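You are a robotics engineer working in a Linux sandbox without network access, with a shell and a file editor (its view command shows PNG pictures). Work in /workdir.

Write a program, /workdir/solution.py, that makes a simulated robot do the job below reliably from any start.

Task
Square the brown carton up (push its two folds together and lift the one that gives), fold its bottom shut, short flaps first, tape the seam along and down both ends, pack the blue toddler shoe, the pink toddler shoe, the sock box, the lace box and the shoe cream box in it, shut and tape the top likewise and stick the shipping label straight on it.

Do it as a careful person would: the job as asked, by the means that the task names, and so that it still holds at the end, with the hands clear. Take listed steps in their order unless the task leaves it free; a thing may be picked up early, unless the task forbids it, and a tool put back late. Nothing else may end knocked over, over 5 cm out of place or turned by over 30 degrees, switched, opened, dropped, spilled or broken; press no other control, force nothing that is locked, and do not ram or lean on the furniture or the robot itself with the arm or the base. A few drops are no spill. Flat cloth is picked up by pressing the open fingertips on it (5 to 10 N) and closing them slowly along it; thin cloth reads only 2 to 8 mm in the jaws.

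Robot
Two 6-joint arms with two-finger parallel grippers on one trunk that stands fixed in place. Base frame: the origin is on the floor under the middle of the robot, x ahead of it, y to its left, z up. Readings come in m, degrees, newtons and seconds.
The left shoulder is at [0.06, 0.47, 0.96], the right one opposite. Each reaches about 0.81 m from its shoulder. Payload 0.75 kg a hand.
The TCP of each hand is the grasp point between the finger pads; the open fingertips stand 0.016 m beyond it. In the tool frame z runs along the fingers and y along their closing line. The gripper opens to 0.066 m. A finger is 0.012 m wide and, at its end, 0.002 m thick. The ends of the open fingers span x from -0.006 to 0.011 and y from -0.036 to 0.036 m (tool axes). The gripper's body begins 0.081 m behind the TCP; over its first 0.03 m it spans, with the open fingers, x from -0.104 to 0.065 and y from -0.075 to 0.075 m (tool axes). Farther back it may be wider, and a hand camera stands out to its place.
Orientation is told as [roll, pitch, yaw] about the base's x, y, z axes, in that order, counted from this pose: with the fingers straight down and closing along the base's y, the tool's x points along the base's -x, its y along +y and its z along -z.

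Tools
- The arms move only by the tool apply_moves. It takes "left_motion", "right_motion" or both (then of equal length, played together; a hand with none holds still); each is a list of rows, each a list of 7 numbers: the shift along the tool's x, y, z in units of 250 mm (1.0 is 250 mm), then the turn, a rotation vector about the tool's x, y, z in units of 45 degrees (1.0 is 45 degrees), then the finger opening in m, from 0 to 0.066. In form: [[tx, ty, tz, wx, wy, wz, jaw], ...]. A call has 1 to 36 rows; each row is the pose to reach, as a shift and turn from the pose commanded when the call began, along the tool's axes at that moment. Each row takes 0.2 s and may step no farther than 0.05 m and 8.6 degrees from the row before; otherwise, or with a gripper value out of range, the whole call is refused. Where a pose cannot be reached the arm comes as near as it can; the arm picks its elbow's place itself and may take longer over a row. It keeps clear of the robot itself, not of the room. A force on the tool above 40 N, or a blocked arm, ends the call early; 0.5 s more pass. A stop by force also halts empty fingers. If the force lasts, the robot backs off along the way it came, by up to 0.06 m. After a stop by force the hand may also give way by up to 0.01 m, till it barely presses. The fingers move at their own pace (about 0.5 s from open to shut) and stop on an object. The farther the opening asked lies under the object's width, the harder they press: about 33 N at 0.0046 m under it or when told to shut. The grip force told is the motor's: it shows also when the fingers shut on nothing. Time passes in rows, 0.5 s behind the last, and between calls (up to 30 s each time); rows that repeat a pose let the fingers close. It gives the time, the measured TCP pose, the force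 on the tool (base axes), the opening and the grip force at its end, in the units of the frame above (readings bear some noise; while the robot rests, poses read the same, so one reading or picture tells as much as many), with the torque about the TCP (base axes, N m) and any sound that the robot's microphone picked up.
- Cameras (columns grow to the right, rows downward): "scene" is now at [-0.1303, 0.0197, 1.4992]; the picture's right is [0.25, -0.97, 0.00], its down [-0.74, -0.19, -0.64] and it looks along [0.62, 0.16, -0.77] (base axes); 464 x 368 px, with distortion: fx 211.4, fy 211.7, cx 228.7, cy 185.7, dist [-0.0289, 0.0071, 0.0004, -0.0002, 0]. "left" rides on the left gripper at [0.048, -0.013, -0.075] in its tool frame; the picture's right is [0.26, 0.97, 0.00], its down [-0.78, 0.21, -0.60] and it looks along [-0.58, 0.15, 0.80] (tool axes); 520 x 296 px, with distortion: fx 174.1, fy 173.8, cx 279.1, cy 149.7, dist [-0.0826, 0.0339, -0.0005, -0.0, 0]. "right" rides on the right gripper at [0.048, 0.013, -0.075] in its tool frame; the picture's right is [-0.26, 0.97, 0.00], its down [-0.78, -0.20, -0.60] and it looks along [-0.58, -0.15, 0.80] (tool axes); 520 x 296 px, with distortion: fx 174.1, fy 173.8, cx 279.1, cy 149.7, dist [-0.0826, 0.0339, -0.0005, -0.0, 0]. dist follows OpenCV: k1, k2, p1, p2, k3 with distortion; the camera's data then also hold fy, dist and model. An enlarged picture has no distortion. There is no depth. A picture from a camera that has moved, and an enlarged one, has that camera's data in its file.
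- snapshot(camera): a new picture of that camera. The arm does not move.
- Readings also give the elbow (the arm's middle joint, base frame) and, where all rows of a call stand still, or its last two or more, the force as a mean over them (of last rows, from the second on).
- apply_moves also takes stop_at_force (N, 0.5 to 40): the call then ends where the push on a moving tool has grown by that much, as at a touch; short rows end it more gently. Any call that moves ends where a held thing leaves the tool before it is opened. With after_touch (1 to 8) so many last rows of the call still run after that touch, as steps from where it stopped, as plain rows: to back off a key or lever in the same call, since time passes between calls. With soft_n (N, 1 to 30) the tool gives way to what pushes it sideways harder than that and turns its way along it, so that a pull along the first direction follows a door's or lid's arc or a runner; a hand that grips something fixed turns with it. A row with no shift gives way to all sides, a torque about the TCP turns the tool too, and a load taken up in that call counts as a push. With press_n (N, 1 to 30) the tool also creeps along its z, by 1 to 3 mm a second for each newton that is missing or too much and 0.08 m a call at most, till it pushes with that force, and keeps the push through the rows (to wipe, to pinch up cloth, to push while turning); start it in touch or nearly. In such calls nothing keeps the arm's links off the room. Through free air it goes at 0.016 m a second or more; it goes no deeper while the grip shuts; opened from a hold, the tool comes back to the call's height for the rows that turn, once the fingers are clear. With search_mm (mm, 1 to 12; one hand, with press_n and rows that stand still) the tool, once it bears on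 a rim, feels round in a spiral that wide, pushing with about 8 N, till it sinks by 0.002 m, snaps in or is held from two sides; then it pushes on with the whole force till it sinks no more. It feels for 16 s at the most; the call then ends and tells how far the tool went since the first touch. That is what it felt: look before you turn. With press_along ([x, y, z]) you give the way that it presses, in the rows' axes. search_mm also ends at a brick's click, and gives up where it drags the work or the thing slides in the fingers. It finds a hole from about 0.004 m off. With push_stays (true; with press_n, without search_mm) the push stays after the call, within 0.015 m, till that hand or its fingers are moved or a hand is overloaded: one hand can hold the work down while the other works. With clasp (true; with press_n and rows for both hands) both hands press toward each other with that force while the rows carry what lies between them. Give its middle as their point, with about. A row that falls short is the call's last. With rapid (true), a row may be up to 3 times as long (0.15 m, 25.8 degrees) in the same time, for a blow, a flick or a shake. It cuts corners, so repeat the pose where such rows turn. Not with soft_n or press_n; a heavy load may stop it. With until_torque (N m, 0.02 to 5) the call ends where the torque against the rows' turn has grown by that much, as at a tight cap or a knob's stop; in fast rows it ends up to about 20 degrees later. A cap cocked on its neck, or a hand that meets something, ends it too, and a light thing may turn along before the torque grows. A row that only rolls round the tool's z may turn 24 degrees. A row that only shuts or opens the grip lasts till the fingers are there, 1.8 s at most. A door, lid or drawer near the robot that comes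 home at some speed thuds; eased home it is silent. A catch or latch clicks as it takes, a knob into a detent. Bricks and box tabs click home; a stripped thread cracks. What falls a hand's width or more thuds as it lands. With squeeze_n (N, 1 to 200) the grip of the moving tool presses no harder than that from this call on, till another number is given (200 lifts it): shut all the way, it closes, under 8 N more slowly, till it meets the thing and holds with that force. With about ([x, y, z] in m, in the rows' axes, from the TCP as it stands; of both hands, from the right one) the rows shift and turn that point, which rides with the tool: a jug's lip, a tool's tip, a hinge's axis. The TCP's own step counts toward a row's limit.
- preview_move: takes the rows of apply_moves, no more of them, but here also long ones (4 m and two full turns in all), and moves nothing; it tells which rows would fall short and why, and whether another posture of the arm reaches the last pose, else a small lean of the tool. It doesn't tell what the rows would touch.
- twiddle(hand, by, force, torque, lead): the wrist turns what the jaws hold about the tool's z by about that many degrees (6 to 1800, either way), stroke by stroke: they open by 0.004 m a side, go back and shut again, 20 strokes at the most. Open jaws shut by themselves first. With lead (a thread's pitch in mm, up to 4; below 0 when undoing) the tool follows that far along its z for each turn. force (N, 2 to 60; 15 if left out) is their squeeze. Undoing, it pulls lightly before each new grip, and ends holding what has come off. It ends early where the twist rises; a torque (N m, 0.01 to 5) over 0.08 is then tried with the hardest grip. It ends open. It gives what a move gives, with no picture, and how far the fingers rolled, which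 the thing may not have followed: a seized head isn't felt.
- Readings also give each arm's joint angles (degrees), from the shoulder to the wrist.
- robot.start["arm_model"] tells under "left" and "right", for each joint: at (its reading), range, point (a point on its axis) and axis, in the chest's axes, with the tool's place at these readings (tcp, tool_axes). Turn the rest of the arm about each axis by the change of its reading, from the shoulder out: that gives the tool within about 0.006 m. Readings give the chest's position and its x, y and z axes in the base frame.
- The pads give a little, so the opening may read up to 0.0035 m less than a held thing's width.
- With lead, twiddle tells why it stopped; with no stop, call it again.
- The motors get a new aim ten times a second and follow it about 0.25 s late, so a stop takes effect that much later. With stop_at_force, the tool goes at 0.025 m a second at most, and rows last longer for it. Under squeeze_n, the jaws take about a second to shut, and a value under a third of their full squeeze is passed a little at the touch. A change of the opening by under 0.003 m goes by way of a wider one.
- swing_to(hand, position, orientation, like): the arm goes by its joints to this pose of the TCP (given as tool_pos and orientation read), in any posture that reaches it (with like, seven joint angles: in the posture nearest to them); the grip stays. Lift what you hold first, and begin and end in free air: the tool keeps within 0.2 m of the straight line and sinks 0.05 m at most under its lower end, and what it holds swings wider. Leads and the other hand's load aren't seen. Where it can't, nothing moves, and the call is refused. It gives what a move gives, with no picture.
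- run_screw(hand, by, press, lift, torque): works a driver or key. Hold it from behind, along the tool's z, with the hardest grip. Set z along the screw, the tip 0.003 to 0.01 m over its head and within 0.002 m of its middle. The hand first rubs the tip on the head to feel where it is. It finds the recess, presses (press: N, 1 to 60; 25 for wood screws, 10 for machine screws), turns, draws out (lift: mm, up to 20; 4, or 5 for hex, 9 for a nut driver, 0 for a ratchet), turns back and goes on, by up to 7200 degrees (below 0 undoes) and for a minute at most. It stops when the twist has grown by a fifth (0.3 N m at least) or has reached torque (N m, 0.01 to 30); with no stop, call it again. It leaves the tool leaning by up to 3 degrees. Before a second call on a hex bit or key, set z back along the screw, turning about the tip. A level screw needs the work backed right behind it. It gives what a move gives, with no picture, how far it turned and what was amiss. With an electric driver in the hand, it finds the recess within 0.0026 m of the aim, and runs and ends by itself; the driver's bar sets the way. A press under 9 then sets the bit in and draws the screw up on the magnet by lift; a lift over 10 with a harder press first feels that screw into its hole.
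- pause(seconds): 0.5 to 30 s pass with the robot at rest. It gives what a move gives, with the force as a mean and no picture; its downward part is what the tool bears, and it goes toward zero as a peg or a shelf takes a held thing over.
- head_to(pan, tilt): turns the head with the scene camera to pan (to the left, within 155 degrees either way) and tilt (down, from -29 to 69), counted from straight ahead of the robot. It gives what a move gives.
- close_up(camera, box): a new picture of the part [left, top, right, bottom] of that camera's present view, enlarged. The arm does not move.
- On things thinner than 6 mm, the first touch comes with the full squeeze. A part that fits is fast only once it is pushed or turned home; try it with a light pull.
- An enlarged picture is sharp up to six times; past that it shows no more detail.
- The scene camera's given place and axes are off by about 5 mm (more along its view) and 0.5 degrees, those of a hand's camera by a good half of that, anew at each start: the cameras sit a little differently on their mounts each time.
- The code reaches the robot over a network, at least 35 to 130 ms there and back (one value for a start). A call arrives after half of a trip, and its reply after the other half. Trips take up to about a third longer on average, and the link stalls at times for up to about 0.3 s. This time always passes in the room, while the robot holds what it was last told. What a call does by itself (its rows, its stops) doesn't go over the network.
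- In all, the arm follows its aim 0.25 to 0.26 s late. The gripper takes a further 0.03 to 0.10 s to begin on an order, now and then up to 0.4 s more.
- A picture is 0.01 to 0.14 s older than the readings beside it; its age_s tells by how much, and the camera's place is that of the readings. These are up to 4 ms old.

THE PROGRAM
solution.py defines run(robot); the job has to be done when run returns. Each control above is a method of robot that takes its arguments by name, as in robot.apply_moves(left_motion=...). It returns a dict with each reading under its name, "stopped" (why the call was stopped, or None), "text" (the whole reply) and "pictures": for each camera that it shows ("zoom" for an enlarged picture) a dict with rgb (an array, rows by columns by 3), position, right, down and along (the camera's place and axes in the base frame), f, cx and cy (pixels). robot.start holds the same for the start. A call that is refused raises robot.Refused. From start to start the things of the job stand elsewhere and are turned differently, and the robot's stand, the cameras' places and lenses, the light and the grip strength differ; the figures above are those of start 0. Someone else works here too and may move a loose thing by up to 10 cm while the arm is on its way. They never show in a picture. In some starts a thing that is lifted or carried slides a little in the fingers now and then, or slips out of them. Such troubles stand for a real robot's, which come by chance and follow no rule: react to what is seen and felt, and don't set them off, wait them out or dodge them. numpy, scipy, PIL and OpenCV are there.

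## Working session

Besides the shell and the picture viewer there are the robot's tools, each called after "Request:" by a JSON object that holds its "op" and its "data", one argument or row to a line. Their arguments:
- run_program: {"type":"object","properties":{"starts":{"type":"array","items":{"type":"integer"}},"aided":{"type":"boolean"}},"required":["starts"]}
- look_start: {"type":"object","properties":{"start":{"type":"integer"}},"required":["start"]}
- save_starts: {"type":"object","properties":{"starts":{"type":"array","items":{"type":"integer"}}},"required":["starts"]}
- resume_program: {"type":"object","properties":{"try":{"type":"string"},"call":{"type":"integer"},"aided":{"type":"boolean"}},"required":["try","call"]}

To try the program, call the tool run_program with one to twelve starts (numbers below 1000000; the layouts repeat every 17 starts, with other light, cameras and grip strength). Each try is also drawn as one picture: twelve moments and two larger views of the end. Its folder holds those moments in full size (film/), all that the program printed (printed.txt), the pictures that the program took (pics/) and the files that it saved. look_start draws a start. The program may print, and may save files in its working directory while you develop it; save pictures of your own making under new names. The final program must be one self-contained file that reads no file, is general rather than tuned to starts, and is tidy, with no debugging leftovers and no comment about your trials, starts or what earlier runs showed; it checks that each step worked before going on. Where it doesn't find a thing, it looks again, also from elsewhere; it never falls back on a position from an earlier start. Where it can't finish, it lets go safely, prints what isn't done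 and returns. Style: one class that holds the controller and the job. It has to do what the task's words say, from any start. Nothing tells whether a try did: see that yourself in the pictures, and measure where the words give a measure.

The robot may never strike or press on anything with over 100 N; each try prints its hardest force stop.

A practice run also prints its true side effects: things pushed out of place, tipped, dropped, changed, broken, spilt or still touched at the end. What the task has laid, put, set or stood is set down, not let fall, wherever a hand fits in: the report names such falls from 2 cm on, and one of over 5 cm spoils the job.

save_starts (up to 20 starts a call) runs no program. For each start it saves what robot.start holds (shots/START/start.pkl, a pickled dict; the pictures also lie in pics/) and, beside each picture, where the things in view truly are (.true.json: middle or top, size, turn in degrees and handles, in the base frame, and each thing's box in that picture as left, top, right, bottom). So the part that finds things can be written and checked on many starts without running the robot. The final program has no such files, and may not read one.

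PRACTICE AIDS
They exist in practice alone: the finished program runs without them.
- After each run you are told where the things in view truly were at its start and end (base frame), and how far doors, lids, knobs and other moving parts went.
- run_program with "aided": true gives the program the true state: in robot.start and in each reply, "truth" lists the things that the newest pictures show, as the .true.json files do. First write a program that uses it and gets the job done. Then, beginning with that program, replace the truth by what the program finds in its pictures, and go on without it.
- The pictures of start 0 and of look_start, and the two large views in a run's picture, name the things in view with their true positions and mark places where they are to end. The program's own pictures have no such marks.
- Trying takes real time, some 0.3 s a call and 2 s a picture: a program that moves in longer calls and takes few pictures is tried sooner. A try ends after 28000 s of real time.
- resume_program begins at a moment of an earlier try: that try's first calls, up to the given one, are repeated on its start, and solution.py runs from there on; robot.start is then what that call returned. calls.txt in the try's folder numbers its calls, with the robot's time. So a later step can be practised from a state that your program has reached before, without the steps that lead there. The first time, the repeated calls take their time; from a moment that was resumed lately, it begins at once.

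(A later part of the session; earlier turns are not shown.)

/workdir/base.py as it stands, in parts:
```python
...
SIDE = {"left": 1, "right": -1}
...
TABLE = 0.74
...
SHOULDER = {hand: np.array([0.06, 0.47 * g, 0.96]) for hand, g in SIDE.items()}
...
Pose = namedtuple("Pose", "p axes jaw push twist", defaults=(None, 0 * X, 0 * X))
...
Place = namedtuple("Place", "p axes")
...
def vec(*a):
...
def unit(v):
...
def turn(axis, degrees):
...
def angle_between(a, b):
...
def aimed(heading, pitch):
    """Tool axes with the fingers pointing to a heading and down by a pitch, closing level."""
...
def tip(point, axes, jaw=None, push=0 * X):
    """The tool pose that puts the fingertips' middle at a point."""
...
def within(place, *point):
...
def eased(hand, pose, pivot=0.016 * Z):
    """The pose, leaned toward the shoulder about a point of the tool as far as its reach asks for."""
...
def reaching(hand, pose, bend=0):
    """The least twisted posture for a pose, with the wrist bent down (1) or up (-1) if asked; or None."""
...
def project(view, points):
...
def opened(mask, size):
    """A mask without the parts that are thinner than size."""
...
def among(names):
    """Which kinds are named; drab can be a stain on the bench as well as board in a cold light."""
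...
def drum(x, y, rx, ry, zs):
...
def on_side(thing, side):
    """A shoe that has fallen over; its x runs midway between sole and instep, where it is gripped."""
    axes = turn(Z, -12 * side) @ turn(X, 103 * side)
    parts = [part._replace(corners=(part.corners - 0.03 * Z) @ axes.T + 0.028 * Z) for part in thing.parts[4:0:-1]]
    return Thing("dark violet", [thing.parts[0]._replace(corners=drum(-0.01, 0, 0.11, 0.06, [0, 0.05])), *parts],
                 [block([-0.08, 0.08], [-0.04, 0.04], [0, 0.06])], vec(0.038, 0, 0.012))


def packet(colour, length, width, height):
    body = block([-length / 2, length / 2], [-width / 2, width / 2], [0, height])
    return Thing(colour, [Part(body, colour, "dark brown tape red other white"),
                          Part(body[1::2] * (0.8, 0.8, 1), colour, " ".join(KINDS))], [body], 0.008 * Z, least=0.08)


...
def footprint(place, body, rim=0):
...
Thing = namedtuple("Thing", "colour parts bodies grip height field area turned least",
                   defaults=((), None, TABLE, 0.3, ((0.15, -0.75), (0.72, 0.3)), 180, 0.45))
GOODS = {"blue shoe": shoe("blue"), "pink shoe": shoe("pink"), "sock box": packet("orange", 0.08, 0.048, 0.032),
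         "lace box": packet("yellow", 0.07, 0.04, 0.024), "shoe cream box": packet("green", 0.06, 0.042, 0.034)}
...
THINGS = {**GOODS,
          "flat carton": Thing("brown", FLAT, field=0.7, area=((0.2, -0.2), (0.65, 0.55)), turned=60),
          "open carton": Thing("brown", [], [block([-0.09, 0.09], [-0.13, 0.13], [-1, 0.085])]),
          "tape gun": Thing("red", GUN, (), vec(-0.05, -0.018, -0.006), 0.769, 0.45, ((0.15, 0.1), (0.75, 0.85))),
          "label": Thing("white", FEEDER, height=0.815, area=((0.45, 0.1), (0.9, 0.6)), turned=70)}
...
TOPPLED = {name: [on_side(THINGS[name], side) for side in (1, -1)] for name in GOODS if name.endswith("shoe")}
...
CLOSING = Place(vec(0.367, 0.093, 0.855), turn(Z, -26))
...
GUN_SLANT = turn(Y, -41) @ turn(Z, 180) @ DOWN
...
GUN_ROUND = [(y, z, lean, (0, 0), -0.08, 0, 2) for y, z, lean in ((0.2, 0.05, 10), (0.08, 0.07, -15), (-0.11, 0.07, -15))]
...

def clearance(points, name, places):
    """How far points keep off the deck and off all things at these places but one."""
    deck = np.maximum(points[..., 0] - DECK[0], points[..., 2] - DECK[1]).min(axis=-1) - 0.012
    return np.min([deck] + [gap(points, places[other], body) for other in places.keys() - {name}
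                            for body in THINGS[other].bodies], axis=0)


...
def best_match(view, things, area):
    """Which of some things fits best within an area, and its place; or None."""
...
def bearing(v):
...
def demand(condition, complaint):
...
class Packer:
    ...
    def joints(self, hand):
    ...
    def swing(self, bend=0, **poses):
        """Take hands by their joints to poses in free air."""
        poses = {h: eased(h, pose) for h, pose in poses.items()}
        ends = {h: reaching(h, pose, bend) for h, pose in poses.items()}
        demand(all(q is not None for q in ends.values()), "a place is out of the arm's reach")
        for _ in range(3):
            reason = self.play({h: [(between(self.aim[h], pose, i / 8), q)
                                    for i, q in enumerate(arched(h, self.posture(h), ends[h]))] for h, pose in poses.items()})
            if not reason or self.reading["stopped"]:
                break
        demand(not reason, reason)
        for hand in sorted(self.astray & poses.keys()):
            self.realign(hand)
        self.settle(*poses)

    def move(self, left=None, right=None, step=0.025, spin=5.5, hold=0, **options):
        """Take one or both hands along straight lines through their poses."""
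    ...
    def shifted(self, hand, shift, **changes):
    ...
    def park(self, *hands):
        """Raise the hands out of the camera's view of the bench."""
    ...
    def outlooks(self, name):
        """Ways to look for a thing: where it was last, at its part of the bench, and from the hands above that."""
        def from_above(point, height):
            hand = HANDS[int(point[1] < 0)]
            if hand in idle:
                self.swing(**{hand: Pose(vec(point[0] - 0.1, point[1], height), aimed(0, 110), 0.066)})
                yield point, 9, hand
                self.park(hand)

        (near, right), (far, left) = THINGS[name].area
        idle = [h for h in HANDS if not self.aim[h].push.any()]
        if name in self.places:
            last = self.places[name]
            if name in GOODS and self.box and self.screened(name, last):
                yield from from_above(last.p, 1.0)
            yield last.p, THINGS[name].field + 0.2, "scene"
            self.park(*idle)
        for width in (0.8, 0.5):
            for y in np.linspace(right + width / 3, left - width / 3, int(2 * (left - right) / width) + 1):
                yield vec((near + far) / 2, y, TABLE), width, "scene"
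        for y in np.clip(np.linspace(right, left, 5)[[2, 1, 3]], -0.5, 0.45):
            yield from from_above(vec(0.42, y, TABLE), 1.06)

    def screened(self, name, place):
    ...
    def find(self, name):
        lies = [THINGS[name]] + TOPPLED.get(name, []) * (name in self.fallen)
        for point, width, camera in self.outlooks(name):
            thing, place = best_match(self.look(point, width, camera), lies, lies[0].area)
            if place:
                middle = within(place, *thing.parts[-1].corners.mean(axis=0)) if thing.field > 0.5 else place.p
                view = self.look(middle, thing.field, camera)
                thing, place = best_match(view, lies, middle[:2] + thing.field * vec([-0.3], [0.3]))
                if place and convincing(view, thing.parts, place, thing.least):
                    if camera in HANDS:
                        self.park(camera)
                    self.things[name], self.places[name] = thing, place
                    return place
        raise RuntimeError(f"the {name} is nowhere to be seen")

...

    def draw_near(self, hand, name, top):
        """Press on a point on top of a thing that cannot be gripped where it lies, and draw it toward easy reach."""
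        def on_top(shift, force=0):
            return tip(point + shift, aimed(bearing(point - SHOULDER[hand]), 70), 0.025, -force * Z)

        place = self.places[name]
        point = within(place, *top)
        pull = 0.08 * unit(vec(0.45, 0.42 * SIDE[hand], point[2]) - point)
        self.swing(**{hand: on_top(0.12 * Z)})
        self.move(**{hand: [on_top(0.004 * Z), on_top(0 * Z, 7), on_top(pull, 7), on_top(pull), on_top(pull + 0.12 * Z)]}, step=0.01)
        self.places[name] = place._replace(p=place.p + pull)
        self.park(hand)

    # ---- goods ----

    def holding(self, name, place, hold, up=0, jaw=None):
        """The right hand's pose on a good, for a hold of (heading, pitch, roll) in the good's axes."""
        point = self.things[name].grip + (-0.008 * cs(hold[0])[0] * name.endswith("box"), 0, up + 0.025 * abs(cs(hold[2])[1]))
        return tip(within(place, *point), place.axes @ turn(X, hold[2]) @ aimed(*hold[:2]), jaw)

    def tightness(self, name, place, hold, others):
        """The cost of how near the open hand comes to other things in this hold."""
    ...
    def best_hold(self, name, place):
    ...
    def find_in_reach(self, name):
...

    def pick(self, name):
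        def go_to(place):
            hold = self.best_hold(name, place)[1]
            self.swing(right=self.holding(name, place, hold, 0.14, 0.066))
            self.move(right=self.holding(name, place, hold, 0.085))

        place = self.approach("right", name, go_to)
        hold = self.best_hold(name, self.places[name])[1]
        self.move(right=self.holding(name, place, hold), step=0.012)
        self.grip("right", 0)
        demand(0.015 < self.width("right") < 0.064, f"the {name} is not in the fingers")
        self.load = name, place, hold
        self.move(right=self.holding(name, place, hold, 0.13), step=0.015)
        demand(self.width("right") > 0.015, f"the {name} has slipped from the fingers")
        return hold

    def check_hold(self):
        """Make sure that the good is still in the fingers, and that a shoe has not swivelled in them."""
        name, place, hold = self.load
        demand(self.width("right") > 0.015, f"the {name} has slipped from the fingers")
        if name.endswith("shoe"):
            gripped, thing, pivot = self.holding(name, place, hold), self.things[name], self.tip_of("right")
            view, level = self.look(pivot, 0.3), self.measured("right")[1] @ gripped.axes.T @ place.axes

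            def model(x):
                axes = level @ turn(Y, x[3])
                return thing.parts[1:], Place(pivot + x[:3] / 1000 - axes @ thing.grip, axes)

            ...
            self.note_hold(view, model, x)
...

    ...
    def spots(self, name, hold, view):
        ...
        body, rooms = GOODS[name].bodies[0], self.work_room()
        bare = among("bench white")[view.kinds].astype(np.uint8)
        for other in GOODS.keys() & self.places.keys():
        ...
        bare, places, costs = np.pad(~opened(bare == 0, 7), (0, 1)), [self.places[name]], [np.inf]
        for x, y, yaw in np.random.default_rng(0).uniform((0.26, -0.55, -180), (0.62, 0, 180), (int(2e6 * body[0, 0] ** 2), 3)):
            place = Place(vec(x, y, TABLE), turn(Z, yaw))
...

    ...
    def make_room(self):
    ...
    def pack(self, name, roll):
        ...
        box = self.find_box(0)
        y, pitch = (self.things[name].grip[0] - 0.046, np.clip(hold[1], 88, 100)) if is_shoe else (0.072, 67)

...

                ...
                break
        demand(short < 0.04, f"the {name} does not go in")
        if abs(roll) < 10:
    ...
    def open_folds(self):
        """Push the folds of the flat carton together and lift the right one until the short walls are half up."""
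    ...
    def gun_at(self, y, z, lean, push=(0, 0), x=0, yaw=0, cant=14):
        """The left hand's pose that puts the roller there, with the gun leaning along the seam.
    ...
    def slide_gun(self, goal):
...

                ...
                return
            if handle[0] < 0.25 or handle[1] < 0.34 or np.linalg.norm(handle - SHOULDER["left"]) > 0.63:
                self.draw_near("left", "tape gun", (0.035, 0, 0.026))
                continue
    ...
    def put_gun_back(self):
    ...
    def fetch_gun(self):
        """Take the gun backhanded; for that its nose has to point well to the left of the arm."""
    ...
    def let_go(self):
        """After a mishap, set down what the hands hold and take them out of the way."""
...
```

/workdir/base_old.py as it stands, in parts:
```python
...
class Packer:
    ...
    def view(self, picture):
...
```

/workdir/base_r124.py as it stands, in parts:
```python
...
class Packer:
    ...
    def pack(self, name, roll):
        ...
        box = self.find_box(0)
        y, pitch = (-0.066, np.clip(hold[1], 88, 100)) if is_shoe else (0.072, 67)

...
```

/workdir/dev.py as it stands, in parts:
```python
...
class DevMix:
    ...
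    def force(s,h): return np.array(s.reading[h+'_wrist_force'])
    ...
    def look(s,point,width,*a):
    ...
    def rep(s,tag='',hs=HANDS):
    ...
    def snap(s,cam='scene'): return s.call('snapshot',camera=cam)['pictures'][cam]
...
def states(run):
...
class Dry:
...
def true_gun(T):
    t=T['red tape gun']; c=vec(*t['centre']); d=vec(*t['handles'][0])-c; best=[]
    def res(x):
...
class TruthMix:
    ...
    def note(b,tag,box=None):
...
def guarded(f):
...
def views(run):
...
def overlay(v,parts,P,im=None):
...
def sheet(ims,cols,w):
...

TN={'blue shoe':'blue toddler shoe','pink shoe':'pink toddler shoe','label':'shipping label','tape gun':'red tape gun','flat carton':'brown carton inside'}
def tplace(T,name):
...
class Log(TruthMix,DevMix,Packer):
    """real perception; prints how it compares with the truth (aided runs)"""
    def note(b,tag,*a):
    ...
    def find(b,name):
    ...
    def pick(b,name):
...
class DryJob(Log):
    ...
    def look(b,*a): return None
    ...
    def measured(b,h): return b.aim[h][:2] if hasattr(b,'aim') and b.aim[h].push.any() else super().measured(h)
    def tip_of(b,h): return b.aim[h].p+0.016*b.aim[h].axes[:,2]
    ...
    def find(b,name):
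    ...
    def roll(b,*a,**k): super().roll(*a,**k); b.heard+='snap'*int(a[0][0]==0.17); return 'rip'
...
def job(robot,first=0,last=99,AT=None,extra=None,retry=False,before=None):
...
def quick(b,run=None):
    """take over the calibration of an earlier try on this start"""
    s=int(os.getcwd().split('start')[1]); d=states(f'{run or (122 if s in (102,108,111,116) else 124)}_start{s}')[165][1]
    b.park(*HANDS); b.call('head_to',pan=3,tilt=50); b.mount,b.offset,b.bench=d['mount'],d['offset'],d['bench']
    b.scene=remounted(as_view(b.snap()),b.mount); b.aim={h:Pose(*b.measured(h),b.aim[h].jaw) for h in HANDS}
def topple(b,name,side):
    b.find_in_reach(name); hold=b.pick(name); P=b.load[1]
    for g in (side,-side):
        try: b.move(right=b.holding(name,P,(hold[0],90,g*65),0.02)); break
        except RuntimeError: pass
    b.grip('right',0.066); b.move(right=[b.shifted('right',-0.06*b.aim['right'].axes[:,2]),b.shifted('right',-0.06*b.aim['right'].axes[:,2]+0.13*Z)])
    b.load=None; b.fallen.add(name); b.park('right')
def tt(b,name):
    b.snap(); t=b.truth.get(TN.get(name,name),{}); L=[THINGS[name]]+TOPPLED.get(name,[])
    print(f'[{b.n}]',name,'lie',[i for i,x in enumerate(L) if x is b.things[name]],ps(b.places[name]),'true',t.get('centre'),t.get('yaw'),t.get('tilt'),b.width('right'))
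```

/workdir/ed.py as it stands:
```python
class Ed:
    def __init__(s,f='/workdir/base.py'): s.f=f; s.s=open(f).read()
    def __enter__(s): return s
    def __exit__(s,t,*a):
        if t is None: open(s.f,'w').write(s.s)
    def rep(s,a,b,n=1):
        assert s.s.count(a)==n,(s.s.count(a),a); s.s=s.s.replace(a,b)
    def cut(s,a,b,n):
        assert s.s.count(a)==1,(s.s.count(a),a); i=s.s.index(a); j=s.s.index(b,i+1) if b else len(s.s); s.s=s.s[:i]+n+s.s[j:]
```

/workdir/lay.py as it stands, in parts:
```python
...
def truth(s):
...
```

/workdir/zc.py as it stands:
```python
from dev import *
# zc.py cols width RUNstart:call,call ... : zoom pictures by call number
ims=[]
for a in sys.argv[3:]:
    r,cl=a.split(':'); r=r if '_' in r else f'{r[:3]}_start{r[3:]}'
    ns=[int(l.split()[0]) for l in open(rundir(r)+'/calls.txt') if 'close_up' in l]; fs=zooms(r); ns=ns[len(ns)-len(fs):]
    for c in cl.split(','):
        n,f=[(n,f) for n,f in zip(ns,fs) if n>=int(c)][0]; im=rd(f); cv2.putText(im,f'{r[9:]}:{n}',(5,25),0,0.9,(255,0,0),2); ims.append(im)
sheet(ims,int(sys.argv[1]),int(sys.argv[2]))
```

View /workdir/pics/a.png

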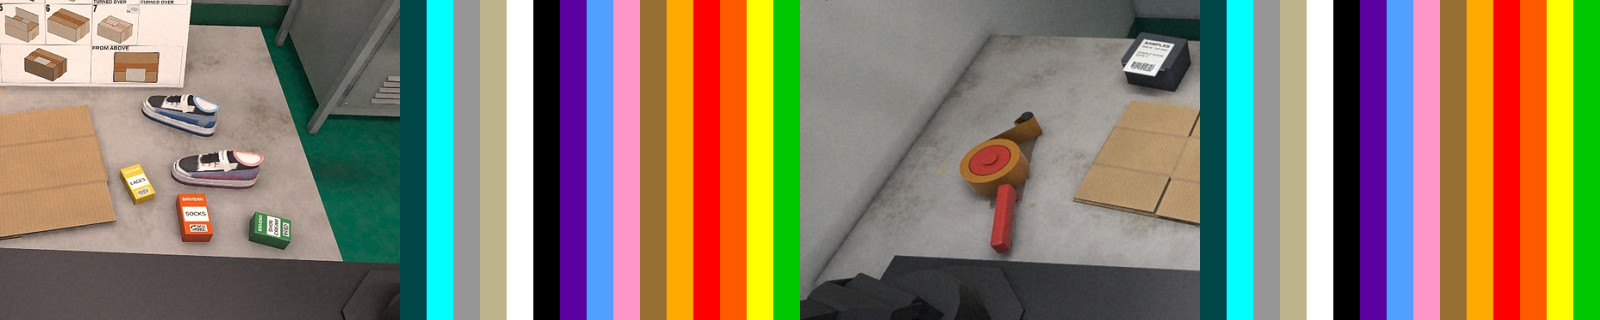

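```bash
cd /workdir; export OMP_NUM_THREADS=1; cat > e.py <<'E'
from ed import Ed
with Ed() as e:
    e.cut('''    """A shoe that has fallen over; its x''','''def packet''','''    """A shoe that has fallen over, to be taken by the upper edge of its sole."""
    parts = [part._replace(corners=(part.corners - 0.04 * Z) @ turn(X, -103 * side) + 0.026 * Z) for part in thing.parts[4:0:-1]]
    return Thing("dark violet", [thing.parts[0]._replace(corners=drum(-0.01, 0, 0.11, 0.06, [0, 0.05])), *parts],
                 grip=vec(0.02, 0.024 * side, 0.056))


''')
    e.rep('''def clearance(points''','''def covered(view, places):
    """The pixels of a view that the goods at these places take up."""
    mask = np.zeros_like(view.kinds)
    for name in GOODS.keys() & places.keys():
        outline = np.vstack([footprint(places[name], b, 0.012) + z * Z for b in GOODS[name].bodies for z in b[:2, 2]])
        if ((outline - view.p) @ view.axes[:, 2]).min() > 0.02:
            cv2.fillConvexPoly(mask, cv2.convexHull(project(view, outline).astype(np.int32)), 1)
    return mask > 0


def clearance(points''')
    e.cut('''        bare = among("bench white")[view.kinds].astype''','''        for x, y, yaw in np.random''','''        taken = opened(~among("bench white")[view.kinds] & ~covered(view, self.places), 7)
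        bare, places, costs = np.pad(~taken, (0, 1)), [self.places[name]], [np.inf]
''')
    e.rep('''                self.swing(**{hand: Pose(vec(point[0] - 0.1, point[1], height), aimed(0, 110), 0.066)})
''','''                near = Pose(vec(point[0] - 0.1, point[1], height), aimed(0, 110), 0.066)
                far = Pose(near.p + 0.1 * X, aimed(bearing(point - SHOULDER[hand]), 50) @ turn(Z, 150), 0.066)
                self.swing(**{hand: near if angle_between(eased(hand, near).axes, near.axes) < 20 else far})
''')
    e.rep('''            yield from from_above(vec(0.42, y, TABLE), 1.06)
''','''            yield from from_above(vec(0.42 if abs(y) > 0.1 else 0.55, y, TABLE), 1.06)
''')
    e.rep('''        lies = [THINGS[name]] + TOPPLED.get(name, []) * (name in self.fallen)
''','''        def without_others(view):
            others = {other: place for other, place in self.places.items() if other != name and len(lies) > 1}
            return view._replace(kinds=view.kinds * ~covered(view, others))

        lies = [THINGS[name]] + TOPPLED.get(name, []) * (name in self.fallen)
''')
    e.rep('best_match(self.look(point, width, camera), lies','best_match(without_others(self.look(point, width, camera)), lies')
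    e.rep('view = self.look(middle, thing.field, camera)','view = without_others(self.look(middle, thing.field, camera))')
    e.cut('''    def draw_near(self''','''    # ---- goods''','''    def draw(self, hand, name, top, pull=None):
        """Press on a point on top of a thing that cannot be gripped as it lies, and draw it along or toward easy reach."""
        def on_top(shift, force=0):
            return tip(point + shift, aimed(bearing(point - SHOULDER[hand]), 70), 0.012, -force * Z)

        place = self.places[name]
        point = within(place, *top)
        pull = 0.08 * unit(vec(0.45, 0.42 * SIDE[hand], point[2]) - point if pull is None else pull)
        self.swing(**{hand: on_top(0.18 * Z)})
        self.move(**{hand: [on_top(0.004 * Z), on_top(0 * Z, 7), on_top(pull, 7), on_top(pull), on_top(pull + 0.18 * Z)]}, step=0.012)
        self.places[name] = place._replace(p=place.p + pull)
        self.park(hand)

''')
    e.cut('''        for _ in range(3):
            place = self.find(name)
            with suppress''','''    def pick(self''','''        """Find a good, rolling it back on its sole or drawing it nearer if need be."""
        for _ in range(5):
            place, thing = self.find(name), self.things[name]
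            if thing is not GOODS[name]:
                self.draw("right", name, thing.grip, thing.grip[1] * place.axes[:, 1])
                continue
            with suppress(RuntimeError):
                self.best_hold(name, place)
                return place
            self.draw("right", name, (0.04, 0, 0.04) if name.endswith("shoe") else thing.bodies[0][-1] * Z)
        raise RuntimeError(f"the {name} cannot be gripped as it lies")

''')
    e.rep('self.draw_near("left"','self.draw("left"')
    e.rep('point = self.things[name].grip + (','point = GOODS[name].grip + (')
    e.rep('self.holding(name, place, hold), self.things[name], self','self.holding(name, place, hold), GOODS[name], self')
    e.rep('(self.things[name].grip[0] - 0.046,','(-0.066,')
    e.rep('demand(short < 0.04, f"the','demand(short < (0.04 if is_shoe else 0.065), f"the')
with Ed('dev.py') as e:
    e.rep("[165][1]","[-1][1]")
    e.cut('def topple','def tt','''def topple(b,name,side):
    for k in range(3):
        P=b.find_in_reach(name); g=side
        def at(a,up=0):
            pt=vec(-0.035,-0.026*g,0.004)+turn(X,a*g)@vec(0,0.046*g,0.056-0.006*k)
            return tip(within(P,*pt)+up*Z,aimed(bearing(P.p-SHOULDER['right']),80),0)
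        b.swing(right=at(-8,0.1)); b.move(right=[at(a) for a in range(-8,110,13)],step=0.008); b.move(right=at(109,0.1)); b.park('right'); b.snap()
        if b.truth[TN[name]].get('tilt',0)>50: break
    b.fallen.add(name)
''')
E
PYTHONPATH=/workdir python e.py; cat > solution.py <<'E'
import sys
sys.path.insert(0,'/workdir')
from dev import *
def shoes(b,*L):
    for n in GOODS: b.find(n)
    def one(a):
        name,g=a
        topple(b,name,g); tt(b,name); c=vec(*b.truth[TN[name]]['centre']); b.look(c,0.3)
        b.swing(right=Pose(vec(*c[:2],1.0),aimed(bearing(c-SHOULDER['right']),50)@turn(Z,150),0.066)); b.look(c,0.3,'right'); b.park('right')
        b.find(name); tt(b,name); b.find_in_reach(name); tt(b,name)
    for a in L: guarded(one)(a)
def gun(b,cant,yaw):
    b.gun_spot=b.find('tape gun'); b.box=CLOSING
    b.fetch_gun(); b.roll(GUN_ROUND[0],step=0.025); b.box=Place(vec(0.56,b.gun_spot.p[1],0.79),turn(Z,yaw))
    b.roll((0,0.1,5,(0,0),0,0,cant),(0,0,5,(0,0),0,0,cant),step=0.025); b.grip('left',0.066); b.move(b.shifted('left',0.15*Z-0.05*b.aim['left'].axes[:,2])); b.grip('left',0); b.let_go(); tt(b,'tape gun')
    for _ in range(2):
        guarded(lambda _:b.put_gun_back())(0); b.let_go(); tt(b,'tape gun')
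        if b.reading['time_s']>190: break
def folds(b):
    b.make_room(); mf=b.move_folds
    class L(Log):
        def move_folds(s,*way,**k):
            if len(way)!=7 or way[0][1:]!=(0,22): return Log.move_folds(s,*way,**k)
            f=way[0][0]
            for w in [(f,0,13),(f,0,17),*way[:2],(f,4,29),(f,6.5,29),way[2],(f,13,30),*way[3:]]:
                Log.move_folds(s,w); s.at(s.tip_of('right'),0.11,'right'); s.note(str(w[1:]))
    b.__class__=L; b.open_folds()
def run(robot):
    s=int(os.getcwd().split('start')[1]); B,P='blue shoe','pink shoe'
    f={112:folds,118:lambda b:shoes(b,(B,1),(P,1)),109:lambda b:shoes(b,(B,1),(P,1)),110:lambda b:gun(b,30,-15),114:lambda b:gun(b,30,-15)}[s]
    job(robot,1,0,before=quick,extra=f)
E
python - <<'E'
from dev import *
b=DryJob(Dry(14)); b.held=Place(vec(.149,.032,.119),GUN_SLANT.T); b.box=CLOSING; b.swing(left=b.gun_at(*GUN_ROUND[0])); b.box=Place(vec(0.56,0.54,0.79),turn(Z,-15))
b.roll((0,0.1,5,(0,0),0,0,30),(0,0,5,(0,0),0,0,30),step=0.025); print(b.joints('left').round())
for c in (vec(.48,-.15,1),vec(.55,-.02,1.06),vec(.5,-.3,1)): print(reaching('right',eased('right',Pose(c,aimed(bearing(c-SHOULDER['right']),50)@turn(Z,150)))))
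E
```

```text
[ -31.    7.  141.  124.   60. -148.]
[ 37.304  10.475  97.156  -0.     32.368 150.   ]
[ 42.563  41.889  34.612  -0.     63.499 150.   ]
[ 21.125   0.494 110.25   -0.     29.257 150.   ]
```

Request:
{"op": "run_program", "data": {
  "starts": [112,118,109,110,114],
  "aided": true
}}

```text
start 112: the program ran to its end; ended at 159 s after 166 calls; force stops 0; side effects: none; picture: runs/126_start112/film.png
truly, at the start (base frame, m): blue toddler shoe middle [0.452, -0.119, 0.781], turned 21.0 degrees; brown carton inside top [0.347, 0.264, 0.828], turned -93.0 degrees; pink toddler shoe middle [0.437, -0.246, 0.781], turned 0.0 degrees; sock box middle [0.299, -0.232, 0.756], turned 42.0 degrees; lace box middle [0.403, -0.325, 0.752], turned -112.0 degrees; shoe cream box middle [0.26, -0.357, 0.757], turned 169.0 degrees; shipping label middle [0.585, 0.335, 0.815], turned -90.0 degrees; brown carton back wall middle [0.387, 0.092, 0.752], turned to 178.0 degrees (shut 90.0, open 0.0); brown carton left wall middle [0.399, 0.301, 0.749], turned to 2.0 degrees (shut 90.0, open 0.0); brown carton front bottom flap middle [0.298, 0.267, 0.742], turned to 0.0 degrees (shut 90.0, open 0.0); brown carton back bottom flap middle [0.289, 0.097, 0.752], turned to 0.0 degrees (shut 90.0, open 0.0); brown carton left bottom flap middle [0.304, 0.307, 0.749], turned to 0.0 degrees (shut 90.0, open 0.0); brown carton front top flap middle [0.496, 0.256, 0.742], turned to 0.0 degrees (shut 90.0, open 0.0); brown carton back top flap middle [0.486, 0.086, 0.752], turned to 0.0 degrees (shut 90.0, open 0.0); brown carton left top flap middle [0.494, 0.296, 0.749], turned to 0.0 degrees (shut 90.0, open 0.0); label feeder middle [0.611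, 0.335, 0.777], turned -90.0 degrees
truly, at the end (base frame, m): blue toddler shoe middle [0.593, -0.294, 0.781], turned 92.0 degrees; brown carton inside top [0.28, 0.225, 0.828], turned -90.0 degrees; pink toddler shoe middle [0.437, -0.246, 0.781], turned 0.0 degrees; sock box middle [0.299, -0.232, 0.756], turned 42.0 degrees; lace box middle [0.403, -0.325, 0.752], turned -112.0 degrees; shoe cream box middle [0.26, -0.357, 0.757], turned 169.0 degrees; shipping label middle [0.585, 0.335, 0.815], turned -90.0 degrees; brown carton left wall middle [0.329, 0.265, 0.749], turned to 2.0 degrees (shut 90.0, open 0.0); brown carton back wall middle [0.33, 0.055, 0.752], turned to 178.0 degrees (shut 90.0, open 0.0); brown carton left top flap middle [0.424, 0.266, 0.749], turned to 0.0 degrees (shut 90.0, open 0.0); brown carton left bottom flap middle [0.234, 0.265, 0.749], turned to 0.0 degrees (shut 90.0, open 0.0); brown carton back bottom flap middle [0.231, 0.055, 0.752], turned to 0.0 degrees (shut 90.0, open 0.0); red tape gun middle [0.374, 0.509, 0.769], turned 10.0 degrees; brown carton back top flap middle [0.429, 0.056, 0.752], turned to 0.0 degrees (shut 90.0, open 0.0); brown carton front top flap middle [0.428, 0.225, 0.742], turned to 0.2 degrees (shut 90.0, open 0.0); brown carton front bottom flap middle [0.23, 0.225, 0.742], turned to 0.0 degrees (shut 90.0, open 0.0)
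truly, parts that move: brown carton back wall turns from 90 (shut) to 0 (open) degrees: 178 at the start, 177.9 to 178 on the way, 178 at the end; brown carton left wall turns from 90 (shut) to 0 (open) degrees: 2 at the start, 2 to 2.1 on the way, 2 at the end; brown carton front bottom flap turns from 90 (shut) to 0 (open) degrees: 0 at the start, 0 to 0 on the way, 0 at the end; brown carton back bottom flap turns from 90 (shut) to 0 (open) degrees: 0 at the start, 0 to 0 on the way, 0 at the end; brown carton left bottom flap turns from 90 (shut) to 0 (open) degrees: 0 at the start, 0 to 0 on the way, 0 at the end; brown carton front top flap turns from 90 (shut) to 0 (open) degrees: 0 at the start, 0 to 0.3 on the way, 0.2 at the end; brown carton back top flap turns from 90 (shut) to 0 (open) degrees: 0 at the start, 0 to 0 on the way, 0 at the end; brown carton left top flap turns from 90 (shut) to 0 (open) degrees: 0 at the start, 0 to 0 on the way, 0 at the end
ERR RuntimeError('the folds do not give') ['folds:27', 'open 166

start 118: the program ran to its end; ended at 217 s after 96 calls; force stops 0; side effects: none; picture: runs/126_start118/film.png
truly, at the start (base frame, m): blue toddler shoe middle [0.479, -0.134, 0.781], turned 31.0 degrees; brown carton inside top [0.39, 0.285, 0.828], turned -117.0 degrees; pink toddler shoe middle [0.47, -0.314, 0.781], turned 98.0 degrees; sock box middle [0.345, -0.33, 0.756], turned 39.0 degrees; lace box middle [0.291, -0.104, 0.752], turned 92.0 degrees; shoe cream box middle [0.239, -0.252, 0.757], turned -84.0 degrees; shipping label middle [0.709, 0.279, 0.815], turned -81.0 degrees; brown carton right top flap middle [0.425, 0.033, 0.745], turned to -0.0 degrees (shut 90.0, open 0.0); brown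 carton right wall middle [0.34, 0.075, 0.745], turned to 2.0 degrees (shut 90.0, open 0.0); brown carton back top flap middle [0.446, 0.067, 0.752], turned to 0.0 degrees (shut 90.0, open 0.0); brown carton back wall middle [0.358, 0.111, 0.752], turned to 178.0 degrees (shut 90.0, open 0.0); brown carton back bottom flap middle [0.27, 0.156, 0.752], turned to 0.0 degrees (shut 90.0, open 0.0); brown carton front bottom flap middle [0.346, 0.307, 0.742], turned to 0.0 degrees (shut 90.0, open 0.0); brown carton left bottom flap middle [0.367, 0.342, 0.749], turned to 0.0 degrees (shut 90.0, open 0.0); brown carton left wall middle [0.452, 0.299, 0.749], turned to 2.0 degrees (shut 90.0, open 0.0); carton leaflet middle [0.731, -0.045, 0.873], turned -94.0 degrees
truly, at the end (base frame, m): blue toddler shoe middle [0.494, -0.138, 0.781], turned 35.0 degrees; brown carton inside top [0.39, 0.285, 0.828], turned -117.0 degrees; pink toddler shoe middle [0.475, -0.297, 0.781], turned 83.0 degrees; sock box middle [0.345, -0.33, 0.756], turned 39.0 degrees; lace box middle [0.291, -0.104, 0.752], turned 92.0 degrees; shoe cream box middle [0.239, -0.252, 0.757], turned -84.0 degrees; shipping label middle [0.709, 0.279, 0.815], turned -81.0 degrees
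truly, parts that move: brown carton right top flap turns from 90 (shut) to 0 (open) degrees: -0 at the start, -0 to -0 on the way, -0 at the end; brown carton right wall turns from 90 (shut) to 0 (open) degrees: 2 at the start, 2 to 2 on the way, 2 at the end; brown carton back top flap turns from 90 (shut) to 0 (open) degrees: 0 at the start, 0 to 0 on the way, 0 at the end; brown carton back wall turns from 90 (shut) to 0 (open) degrees: 178 at the start, 178 to 178 on the way, 178 at the end; brown carton back bottom flap turns from 90 (shut) to 0 (open) degrees: 0 at the start, 0 to 0 on the way, 0 at the end; brown carton front bottom flap turns from 90 (shut) to 0 (open) degrees: 0 at the start, 0 to 0 on the way, 0 at the end; brown carton left bottom flap turns from 90 (shut) to 0 (open) degrees: 0 at the start, 0 to 0 on the way, 0 at the end; brown carton left wall turns from 90 (shut) to 0 (open) degrees: 2 at the start, 2 to 2 on the way, 2 at the end
END 96

start 109: the program ran to its end; ended at 164 s after 80 calls; force stops 0; side effects: none; picture: runs/126_start109/film.png
truly, at the start (base frame, m): blue toddler shoe middle [0.529, -0.207, 0.781], turned 62.0 degrees; brown carton inside top [0.308, 0.236, 0.828], turned -79.0 degrees; pink toddler shoe middle [0.385, -0.258, 0.781], turned 82.0 degrees; sock box middle [0.285, -0.205, 0.756], turned -87.0 degrees; lace box middle [0.354, -0.109, 0.752], turned -67.0 degrees; shoe cream box middle [0.264, -0.335, 0.757], turned -14.0 degrees; shipping label middle [0.653, 0.347, 0.815], turned -121.0 degrees; brown carton left wall middle [0.348, 0.286, 0.749], turned to 2.0 degrees (shut 90.0, open 0.0); brown carton left bottom flap middle [0.255, 0.267, 0.749], turned to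 0.0 degrees (shut 90.0, open 0.0); brown carton back bottom flap middle [0.293, 0.06, 0.752], turned to 0.0 degrees (shut 90.0, open 0.0); brown carton left top flap middle [0.441, 0.304, 0.749], turned to 0.0 degrees (shut 90.0, open 0.0); brown carton front bottom flap middle [0.259, 0.227, 0.742], turned to 0.0 degrees (shut 90.0, open 0.0); brown carton front top flap middle [0.453, 0.266, 0.742], turned to 0.0 degrees (shut 90.0, open 0.0); brown carton back wall middle [0.39, 0.08, 0.752], turned to 178.0 degrees (shut 90.0, open 0.0); brown carton back top flap middle [0.487, 0.099, 0.752], turned to 0.0 degrees (shut 90.0, open 0.0); carton leaflet middle [0.713, -0.015, 0.873], turned -88.0 degrees
truly, at the end (base frame, m): blue toddler shoe middle [0.543, -0.216, 0.781], turned 71.0 degrees; brown carton inside top [0.308, 0.236, 0.828], turned -79.0 degrees; pink toddler shoe middle [0.472, -0.266, 0.765], turned 63.0 degrees; sock box middle [0.285, -0.205, 0.756], turned -87.0 degrees; lace box middle [0.354, -0.109, 0.752], turned -67.0 degrees; shoe cream box middle [0.264, -0.335, 0.757], turned -14.0 degrees; shipping label middle [0.653, 0.347, 0.815], turned -121.0 degrees
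truly, parts that move: brown carton left wall turns from 90 (shut) to 0 (open) degrees: 2 at the start, 2 to 2 on the way, 2 at the end; brown carton left bottom flap turns from 90 (shut) to 0 (open) degrees: 0 at the start, 0 to 0 on the way, 0 at the end; brown carton back bottom flap turns from 90 (shut) to 0 (open) degrees: 0 at the start, 0 to 0 on the way, 0 at the end; brown carton left top flap turns from 90 (shut) to 0 (open) degrees: 0 at the start, 0 to 0 on the way, 0 at the end; brown carton front bottom flap turns from 90 (shut) to 0 (open) degrees: 0 at the start, 0 to 0 on the way, 0 at the end; brown carton front top flap turns from 90 (shut) to 0 (open) degrees: 0 at the start, 0 to 0 on the way, 0 at the end; brown carton back wall turns from 90 (shut) to 0 (open) degrees: 178 at the start, 178 to 178 on the way, 178 at the end; brown carton back top flap turns from 90 (shut) to 0 (open) degrees: 0 at the start, 0 to 0 on the way, 0 at the end
END 80

start 110: the program ran to its end; ended at 478 s after 267 calls; force stops 0; side effects: none; picture: runs/126_start110/film.png
truly, at the start (base frame, m): blue toddler shoe middle [0.275, -0.291, 0.781], turned 180.0 degrees; brown carton inside top [0.421, 0.277, 0.828], turned -100.0 degrees; pink toddler shoe middle [0.538, -0.223, 0.781], turned -116.0 degrees; sock box middle [0.354, -0.202, 0.756], turned 101.0 degrees; lace box middle [0.338, -0.096, 0.752], turned -157.0 degrees; shoe cream box middle [0.44, -0.072, 0.757], turned 133.0 degrees; shipping label middle [0.697, 0.328, 0.815], turned -101.0 degrees; brown carton right bottom flap middle [0.341, 0.077, 0.745], turned to -0.0 degrees (shut 90.0, open 0.0); brown carton right wall middle [0.435, 0.061, 0.745], turned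 to 2.0 degrees (shut 90.0, open 0.0); brown carton back bottom flap middle [0.344, 0.117, 0.752], turned to 0.0 degrees (shut 90.0, open 0.0); brown carton back wall middle [0.441, 0.101, 0.752], turned to 178.0 degrees (shut 90.0, open 0.0); brown carton left bottom flap middle [0.383, 0.324, 0.749], turned to 0.0 degrees (shut 90.0, open 0.0); brown carton front bottom flap middle [0.372, 0.285, 0.742], turned to 0.0 degrees (shut 90.0, open 0.0); brown carton back top flap middle [0.539, 0.084, 0.752], turned to 0.0 degrees (shut 90.0, open 0.0); brown carton left wall middle [0.476, 0.308, 0.749], turned to 2.0 degrees (shut 90.0, open 0.0); brown carton left top flap middle [0.57, 0.292, 0.749], turned to 0.0 degrees (shut 90.0, open 0.0)
truly, at the end (base frame, m): blue toddler shoe middle [0.275, -0.291, 0.781], turned 180.0 degrees; brown carton inside top [0.421, 0.277, 0.828], turned -100.0 degrees; pink toddler shoe middle [0.538, -0.223, 0.781], turned -116.0 degrees; sock box middle [0.354, -0.202, 0.756], turned 101.0 degrees; lace box middle [0.338, -0.096, 0.752], turned -157.0 degrees; shoe cream box middle [0.44, -0.072, 0.757], turned 133.0 degrees; shipping label middle [0.697, 0.328, 0.815], turned -101.0 degrees
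truly, parts that move: brown carton right bottom flap turns from 90 (shut) to 0 (open) degrees: -0 at the start, -0 to -0 on the way, -0 at the end; brown carton right wall turns from 90 (shut) to 0 (open) degrees: 2 at the start, 2 to 2 on the way, 2 at the end; brown carton back bottom flap turns from 90 (shut) to 0 (open) degrees: 0 at the start, 0 to 0 on the way, 0 at the end; brown carton back wall turns from 90 (shut) to 0 (open) degrees: 178 at the start, 178 to 178 on the way, 178 at the end; brown carton left bottom flap turns from 90 (shut) to 0 (open) degrees: 0 at the start, 0 to 0 on the way, 0 at the end; brown carton front bottom flap turns from 90 (shut) to 0 (open) degrees: 0 at the start, 0 to 0 on the way, 0 at the end; brown carton back top flap turns from 90 (shut) to 0 (open) degrees: 0 at the start, 0 to 0 on the way, 0 at the end; brown carton left wall turns from 90 (shut) to 0 (open) degrees: 2 at the start, 2 to 2 on the way, 2 at the end
END 267

start 114: the program ran to its end; ended at 218 s after 130 calls; force stops 0; side effects: none; picture: runs/126_start114/film.png
truly, at the start (base frame, m): blue toddler shoe middle [0.465, -0.113, 0.781], turned -20.0 degrees; brown carton inside top [0.474, 0.224, 0.828], turned -96.0 degrees; pink toddler shoe middle [0.575, -0.229, 0.781], turned -9.0 degrees; sock box middle [0.344, -0.234, 0.756], turned -98.0 degrees; lace box middle [0.505, -0.342, 0.752], turned -143.0 degrees; shoe cream box middle [0.369, -0.321, 0.757], turned -152.0 degrees; shipping label middle [0.759, 0.303, 0.815], turned -58.0 degrees; brown carton back bottom flap middle [0.409, 0.06, 0.752], turned to 0.0 degrees (shut 90.0, open 0.0); brown carton front bottom flap middle [0.425, 0.229, 0.742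], turned to 0.0 degrees (shut 90.0, open 0.0); brown carton left bottom flap middle [0.433, 0.268, 0.749], turned to 0.0 degrees (shut 90.0, open 0.0); brown carton back wall middle [0.507, 0.05, 0.752], turned to 178.0 degrees (shut 90.0, open 0.0); brown carton left wall middle [0.528, 0.259, 0.749], turned to 2.0 degrees (shut 90.0, open 0.0); brown carton back top flap middle [0.606, 0.041, 0.752], turned to 0.0 degrees (shut 90.0, open 0.0); brown carton front top flap middle [0.622, 0.21, 0.742], turned to 0.0 degrees (shut 90.0, open 0.0); brown carton left top flap middle [0.622, 0.25, 0.749], turned to 0.0 degrees (shut 90.0, open 0.0)
truly, at the end (base frame, m): blue toddler shoe middle [0.465, -0.113, 0.781], turned -20.0 degrees; brown carton inside top [0.474, 0.224, 0.828], turned -96.0 degrees; pink toddler shoe middle [0.575, -0.229, 0.781], turned -9.0 degrees; sock box middle [0.344, -0.234, 0.756], turned -98.0 degrees; lace box middle [0.505, -0.342, 0.752], turned -143.0 degrees; shoe cream box middle [0.369, -0.321, 0.757], turned -152.0 degrees; shipping label middle [0.759, 0.303, 0.815], turned -58.0 degrees
truly, parts that move: brown carton back bottom flap turns from 90 (shut) to 0 (open) degrees: 0 at the start, 0 to 0 on the way, 0 at the end; brown carton front bottom flap turns from 90 (shut) to 0 (open) degrees: 0 at the start, 0 to 0 on the way, 0 at the end; brown carton left bottom flap turns from 90 (shut) to 0 (open) degrees: 0 at the start, 0 to 0 on the way, 0 at the end; brown carton back wall turns from 90 (shut) to 0 (open) degrees: 178 at the start, 178 to 178 on the way, 178 at the end; brown carton left wall turns from 90 (shut) to 0 (open) degrees: 2 at the start, 2 to 2 on the way, 2 at the end; brown carton back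 top flap turns from 90 (shut) to 0 (open) degrees: 0 at the start, 0 to 0 on the way, 0 at the end; brown carton front top flap turns from 90 (shut) to 0 (open) degrees: 0 at the start, 0 to 0 on the way, 0 at the end; brown carton left top flap turns from 90 (shut) to 0 (open) degrees: 0 at the start, 0 to 0 on the way, 0 at the end
END 130
```

```bash
cd /workdir; export OMP_NUM_THREADS=1; for s in 112 118 109 110 114; do echo "-- $s"; grep -vE "glance|OFF" runs/126_start$s/log.txt | sed 's/tilt90 //; s/ w4[0-9]//g; s/ [lrfb]-\?[0-9]\+//g' | cut -c1-125 | tail -$([ $s = 112 ] && echo 15 || echo 6) | head -11; done; python zc.py 5 320 126112:$(grep -E "\(0, 13\)|\(2, 28|\(4, 29|\(6.5|\(9, 30" runs/126_start112/log.txt | sed 's/\[\([0-9]*\)\].*/\1/' | awk '{printf "%s%d",(NR>1?",":""),$1-1}')
```

```text
-- 112
[129] taken [-0.001 -0.005] box[335 177 805] -0 rack2 L e[1 2 0] F[-1 16 2] R e[6 1 4] F[-2 -18 7]
[132] (0, 13) L e[1 2 0] F[-2 16 4] R e[6 1 4] F[-3 -20 7]
[135] (0, 17) box[335 177 805] -0 rack2 L e[1 3 0] F[-4 18 2] R e[6 1 5] F[-0 -19 5]
[138] (0, 22) box[335 177 805] -0 rack2 L e[1 3 0] F[-3 24 4] R e[6 1 5] F[-0 -26 6]
[141] (2, 28) box[330 141 804] 0 rack2 L e[-10 -30 1] F[-2 1 2] R e[-49 45 18] F[-1 1 -3]
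[144] (4, 29) L e[-10 -30 2] F[-2 0 1] R e[-47 44 17] F[-0 0 -2]
[147] (6.5, 29) L e[-10 -30 2] F[-1 0 1] R e[-42 43 19] F[3 4 -3]
[150] (9, 30) L e[-11 -31 2] F[-2 1 1] R e[-45 45 18] F[3 3 -3]
[153] (13, 30) box[330 140 804] 0 rack2 L e[-10 -31 2] F[-2 1 -0] R e[-46 43 17] F[2 4 -4]
[156] (17, 29) L e[-10 -31 2] F[-2 2 0] R e[-44 39 15] F[3 3 -3]
[159] (25, 24) L e[-8 -28 2] F[-1 -0 1] R e[-36 33 11] F[-1 -1 -3]
-- 118
[27] blue shoe lie [0] [480 -136] 32 true [0.535, -0.201, 0.765] 31.0 103 0.0
[37] blue shoe lie [1] [508 -185] -174 true [0.535, -0.201, 0.765] 31.0 103 0.066
[64] blue shoe lie [0] [496 -141] 36 true [0.494, -0.138, 0.781] 35.0 0 0.012
[75] pink shoe lie [0] [469 -322] 98 true [0.553, -0.304, 0.765] 88.0 103 0.0
[85] pink shoe lie [1] [550 -309] 78 true [0.553, -0.304, 0.765] 88.0 103 0.0657
[96] pink shoe lie [0] [475 -300] 82 true [0.475, -0.297, 0.781] 83.0 0 0.0116
-- 109
[27] blue shoe lie [0] [535 -203] 62 true [0.611, -0.242, 0.765] 67.0 103 0.0
[37] blue shoe lie [1] [611 -239] 67 true [0.611, -0.242, 0.765] 67.0 103 0.0659
[48] blue shoe lie [0] [548 -213] 72 true [0.542, -0.216, 0.781] 71.0 0 0.0115
[59] pink shoe lie [0] [390 -257] 83 true [0.469, -0.269, 0.765] 73.0 100 0.0
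[69] pink shoe lie [1] [467 -266] 72 true [0.469, -0.269, 0.765] 73.0 100 0.0659
[80] pink shoe lie [0] [439 -248] 62 true [0.472, -0.266, 0.765] 63.0 103 0.0118
-- 110
[54] tape gun lie [0] [422 552] 34 true None None None 0.066
ERR RuntimeError("a place is out of the arm's reach") ['<lambda>:17', 'put_gun_back:1484', 'right_gun:1472', 'slide_gun:1458'
[96] tape gun lie [1] [248 511] 14 true None None None 0.066
ERR RuntimeError('the tape gun does not follow the hand') ['<lambda>:17', 'put_gun_back:1484', 'right_gun:1472', 'slide_gun:1
[267] tape gun lie [1] [321 343] 74 true None None None 0.066
-- 114
[54] tape gun lie [0] [497 544] 32 true None None None 0.066
ERR RuntimeError("the tape gun's handle is not in the fingers") ['<lambda>:17', 'put_gun_back:1484', 'right_gun:1472', 'slide
[90] tape gun lie [1] [535 566] -107 true None None None 0.066
ERR RuntimeError("the tape gun's handle is not in the fingers") ['<lambda>:17', 'put_gun_back:1484', 'right_gun:1472', 'slide
[130] tape gun lie [1] [538 570] -105 true None None None 0.066
```

View /workdir/pics/a.png

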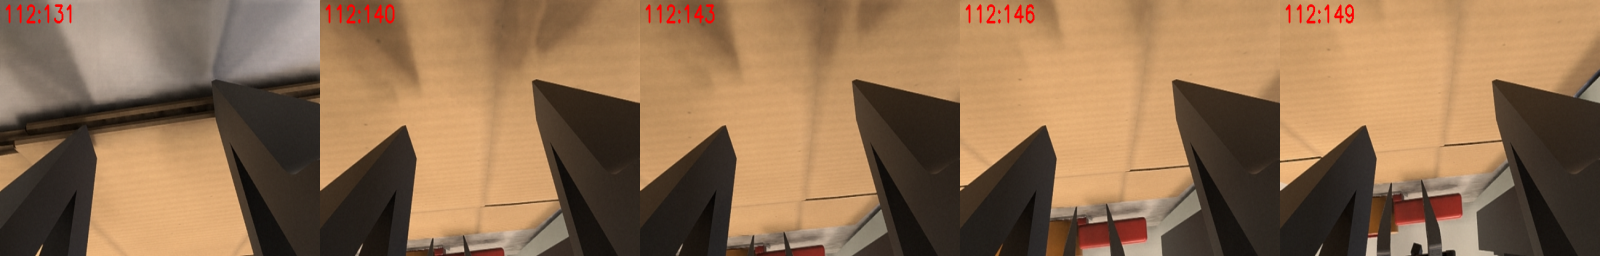

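```bash
cd /workdir; export OMP_NUM_THREADS=1; cat > t.py <<'E'
from dev import *
for r,a,z in (('126_start112',112,129),('124_start119',552,571),('124_start114',346,363),('124_start106',288,306)):
    o=[]
    for n,d,rd_ in states(r):
        if a<=n<=z:
            b=Log.__new__(Log); b.__dict__.update(d); b.reading=rd_; p=b.measured('right')[0]
            if p[2]<0.772: o.append(f"{(b.aim['right'].p[2]-.75)*1000:.0f}/{(p[2]-.75)*1000:.1f}/{b.force('right')[2]:.0f}"+('*' if b.force('right')[1]<-9 else ''))
    print(r[-3:],' '.join(o))
ims=[]
for r,ns in (('126_start110',(54,110,250)),('126_start114',(54,88))):
    V=views(r)
    for n in ns:
        v=[v for v in V if v['n']>n and v['who']=='find'][1]; S=[s for s in states(r) if s[0]>=v['n']][0][1]
        ims.append(overlay(v['view'],S['things']['tape gun'].parts,S['places']['tape gun']))
sheet(ims,5,320)
E
python t.py
```

```text
112 10/16.7/2 8/14.5/2 6/12.3/2 4/11.0/3 2/8.0/2 0/7.3/7 -2/6.9/12 -2/6.9/12 12/11.5/-4 7/11.2/1 5/9.8/2 4/8.8/2 4/8.2/3 4/8.7/4 4/8.7/6* 4/8.6/6* 4/8.9/7* 4/8.9/7*
119 15/18.3/2 13/18.0/2 11/16.9/1 9/15.9/2 7/13.3/3 5/11.9/2 3/8.6/3 1/8.9/7 -1/8.5/10 -1/8.5/10 13/11.0/-4 8/13.1/2 8/12.9/2 8/13.1/2 8/12.8/3 8/12.8/5 8/12.8/4* 8/12.4/8* 8/13.4/6* 8/13.4/6*
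114 14/16.6/1 12/15.2/2 10/13.3/2 8/11.1/2 6/9.8/1 4/9.5/10 4/9.5/10 4/9.5/10 14/14.1/-3 9/11.5/2 9/10.6/2 9/11.2/2 9/10.4/3 9/9.8/4 9/9.2/3* 9/9.9/5* 9/9.6/4* 9/9.6/4*
106 14/18.1/3 12/15.9/2 10/13.6/3 8/12.2/2 6/10.2/2 4/8.2/3 2/7.6/7 0/8.0/12* 0/8.0/12* 13/11.5/-4 8/11.4/3 8/10.8/2 8/11.3/2 8/10.4/2 8/10.1/2 8/9.5/1 8/9.2/4* 8/9.3/5* 8/9.3/5*
```

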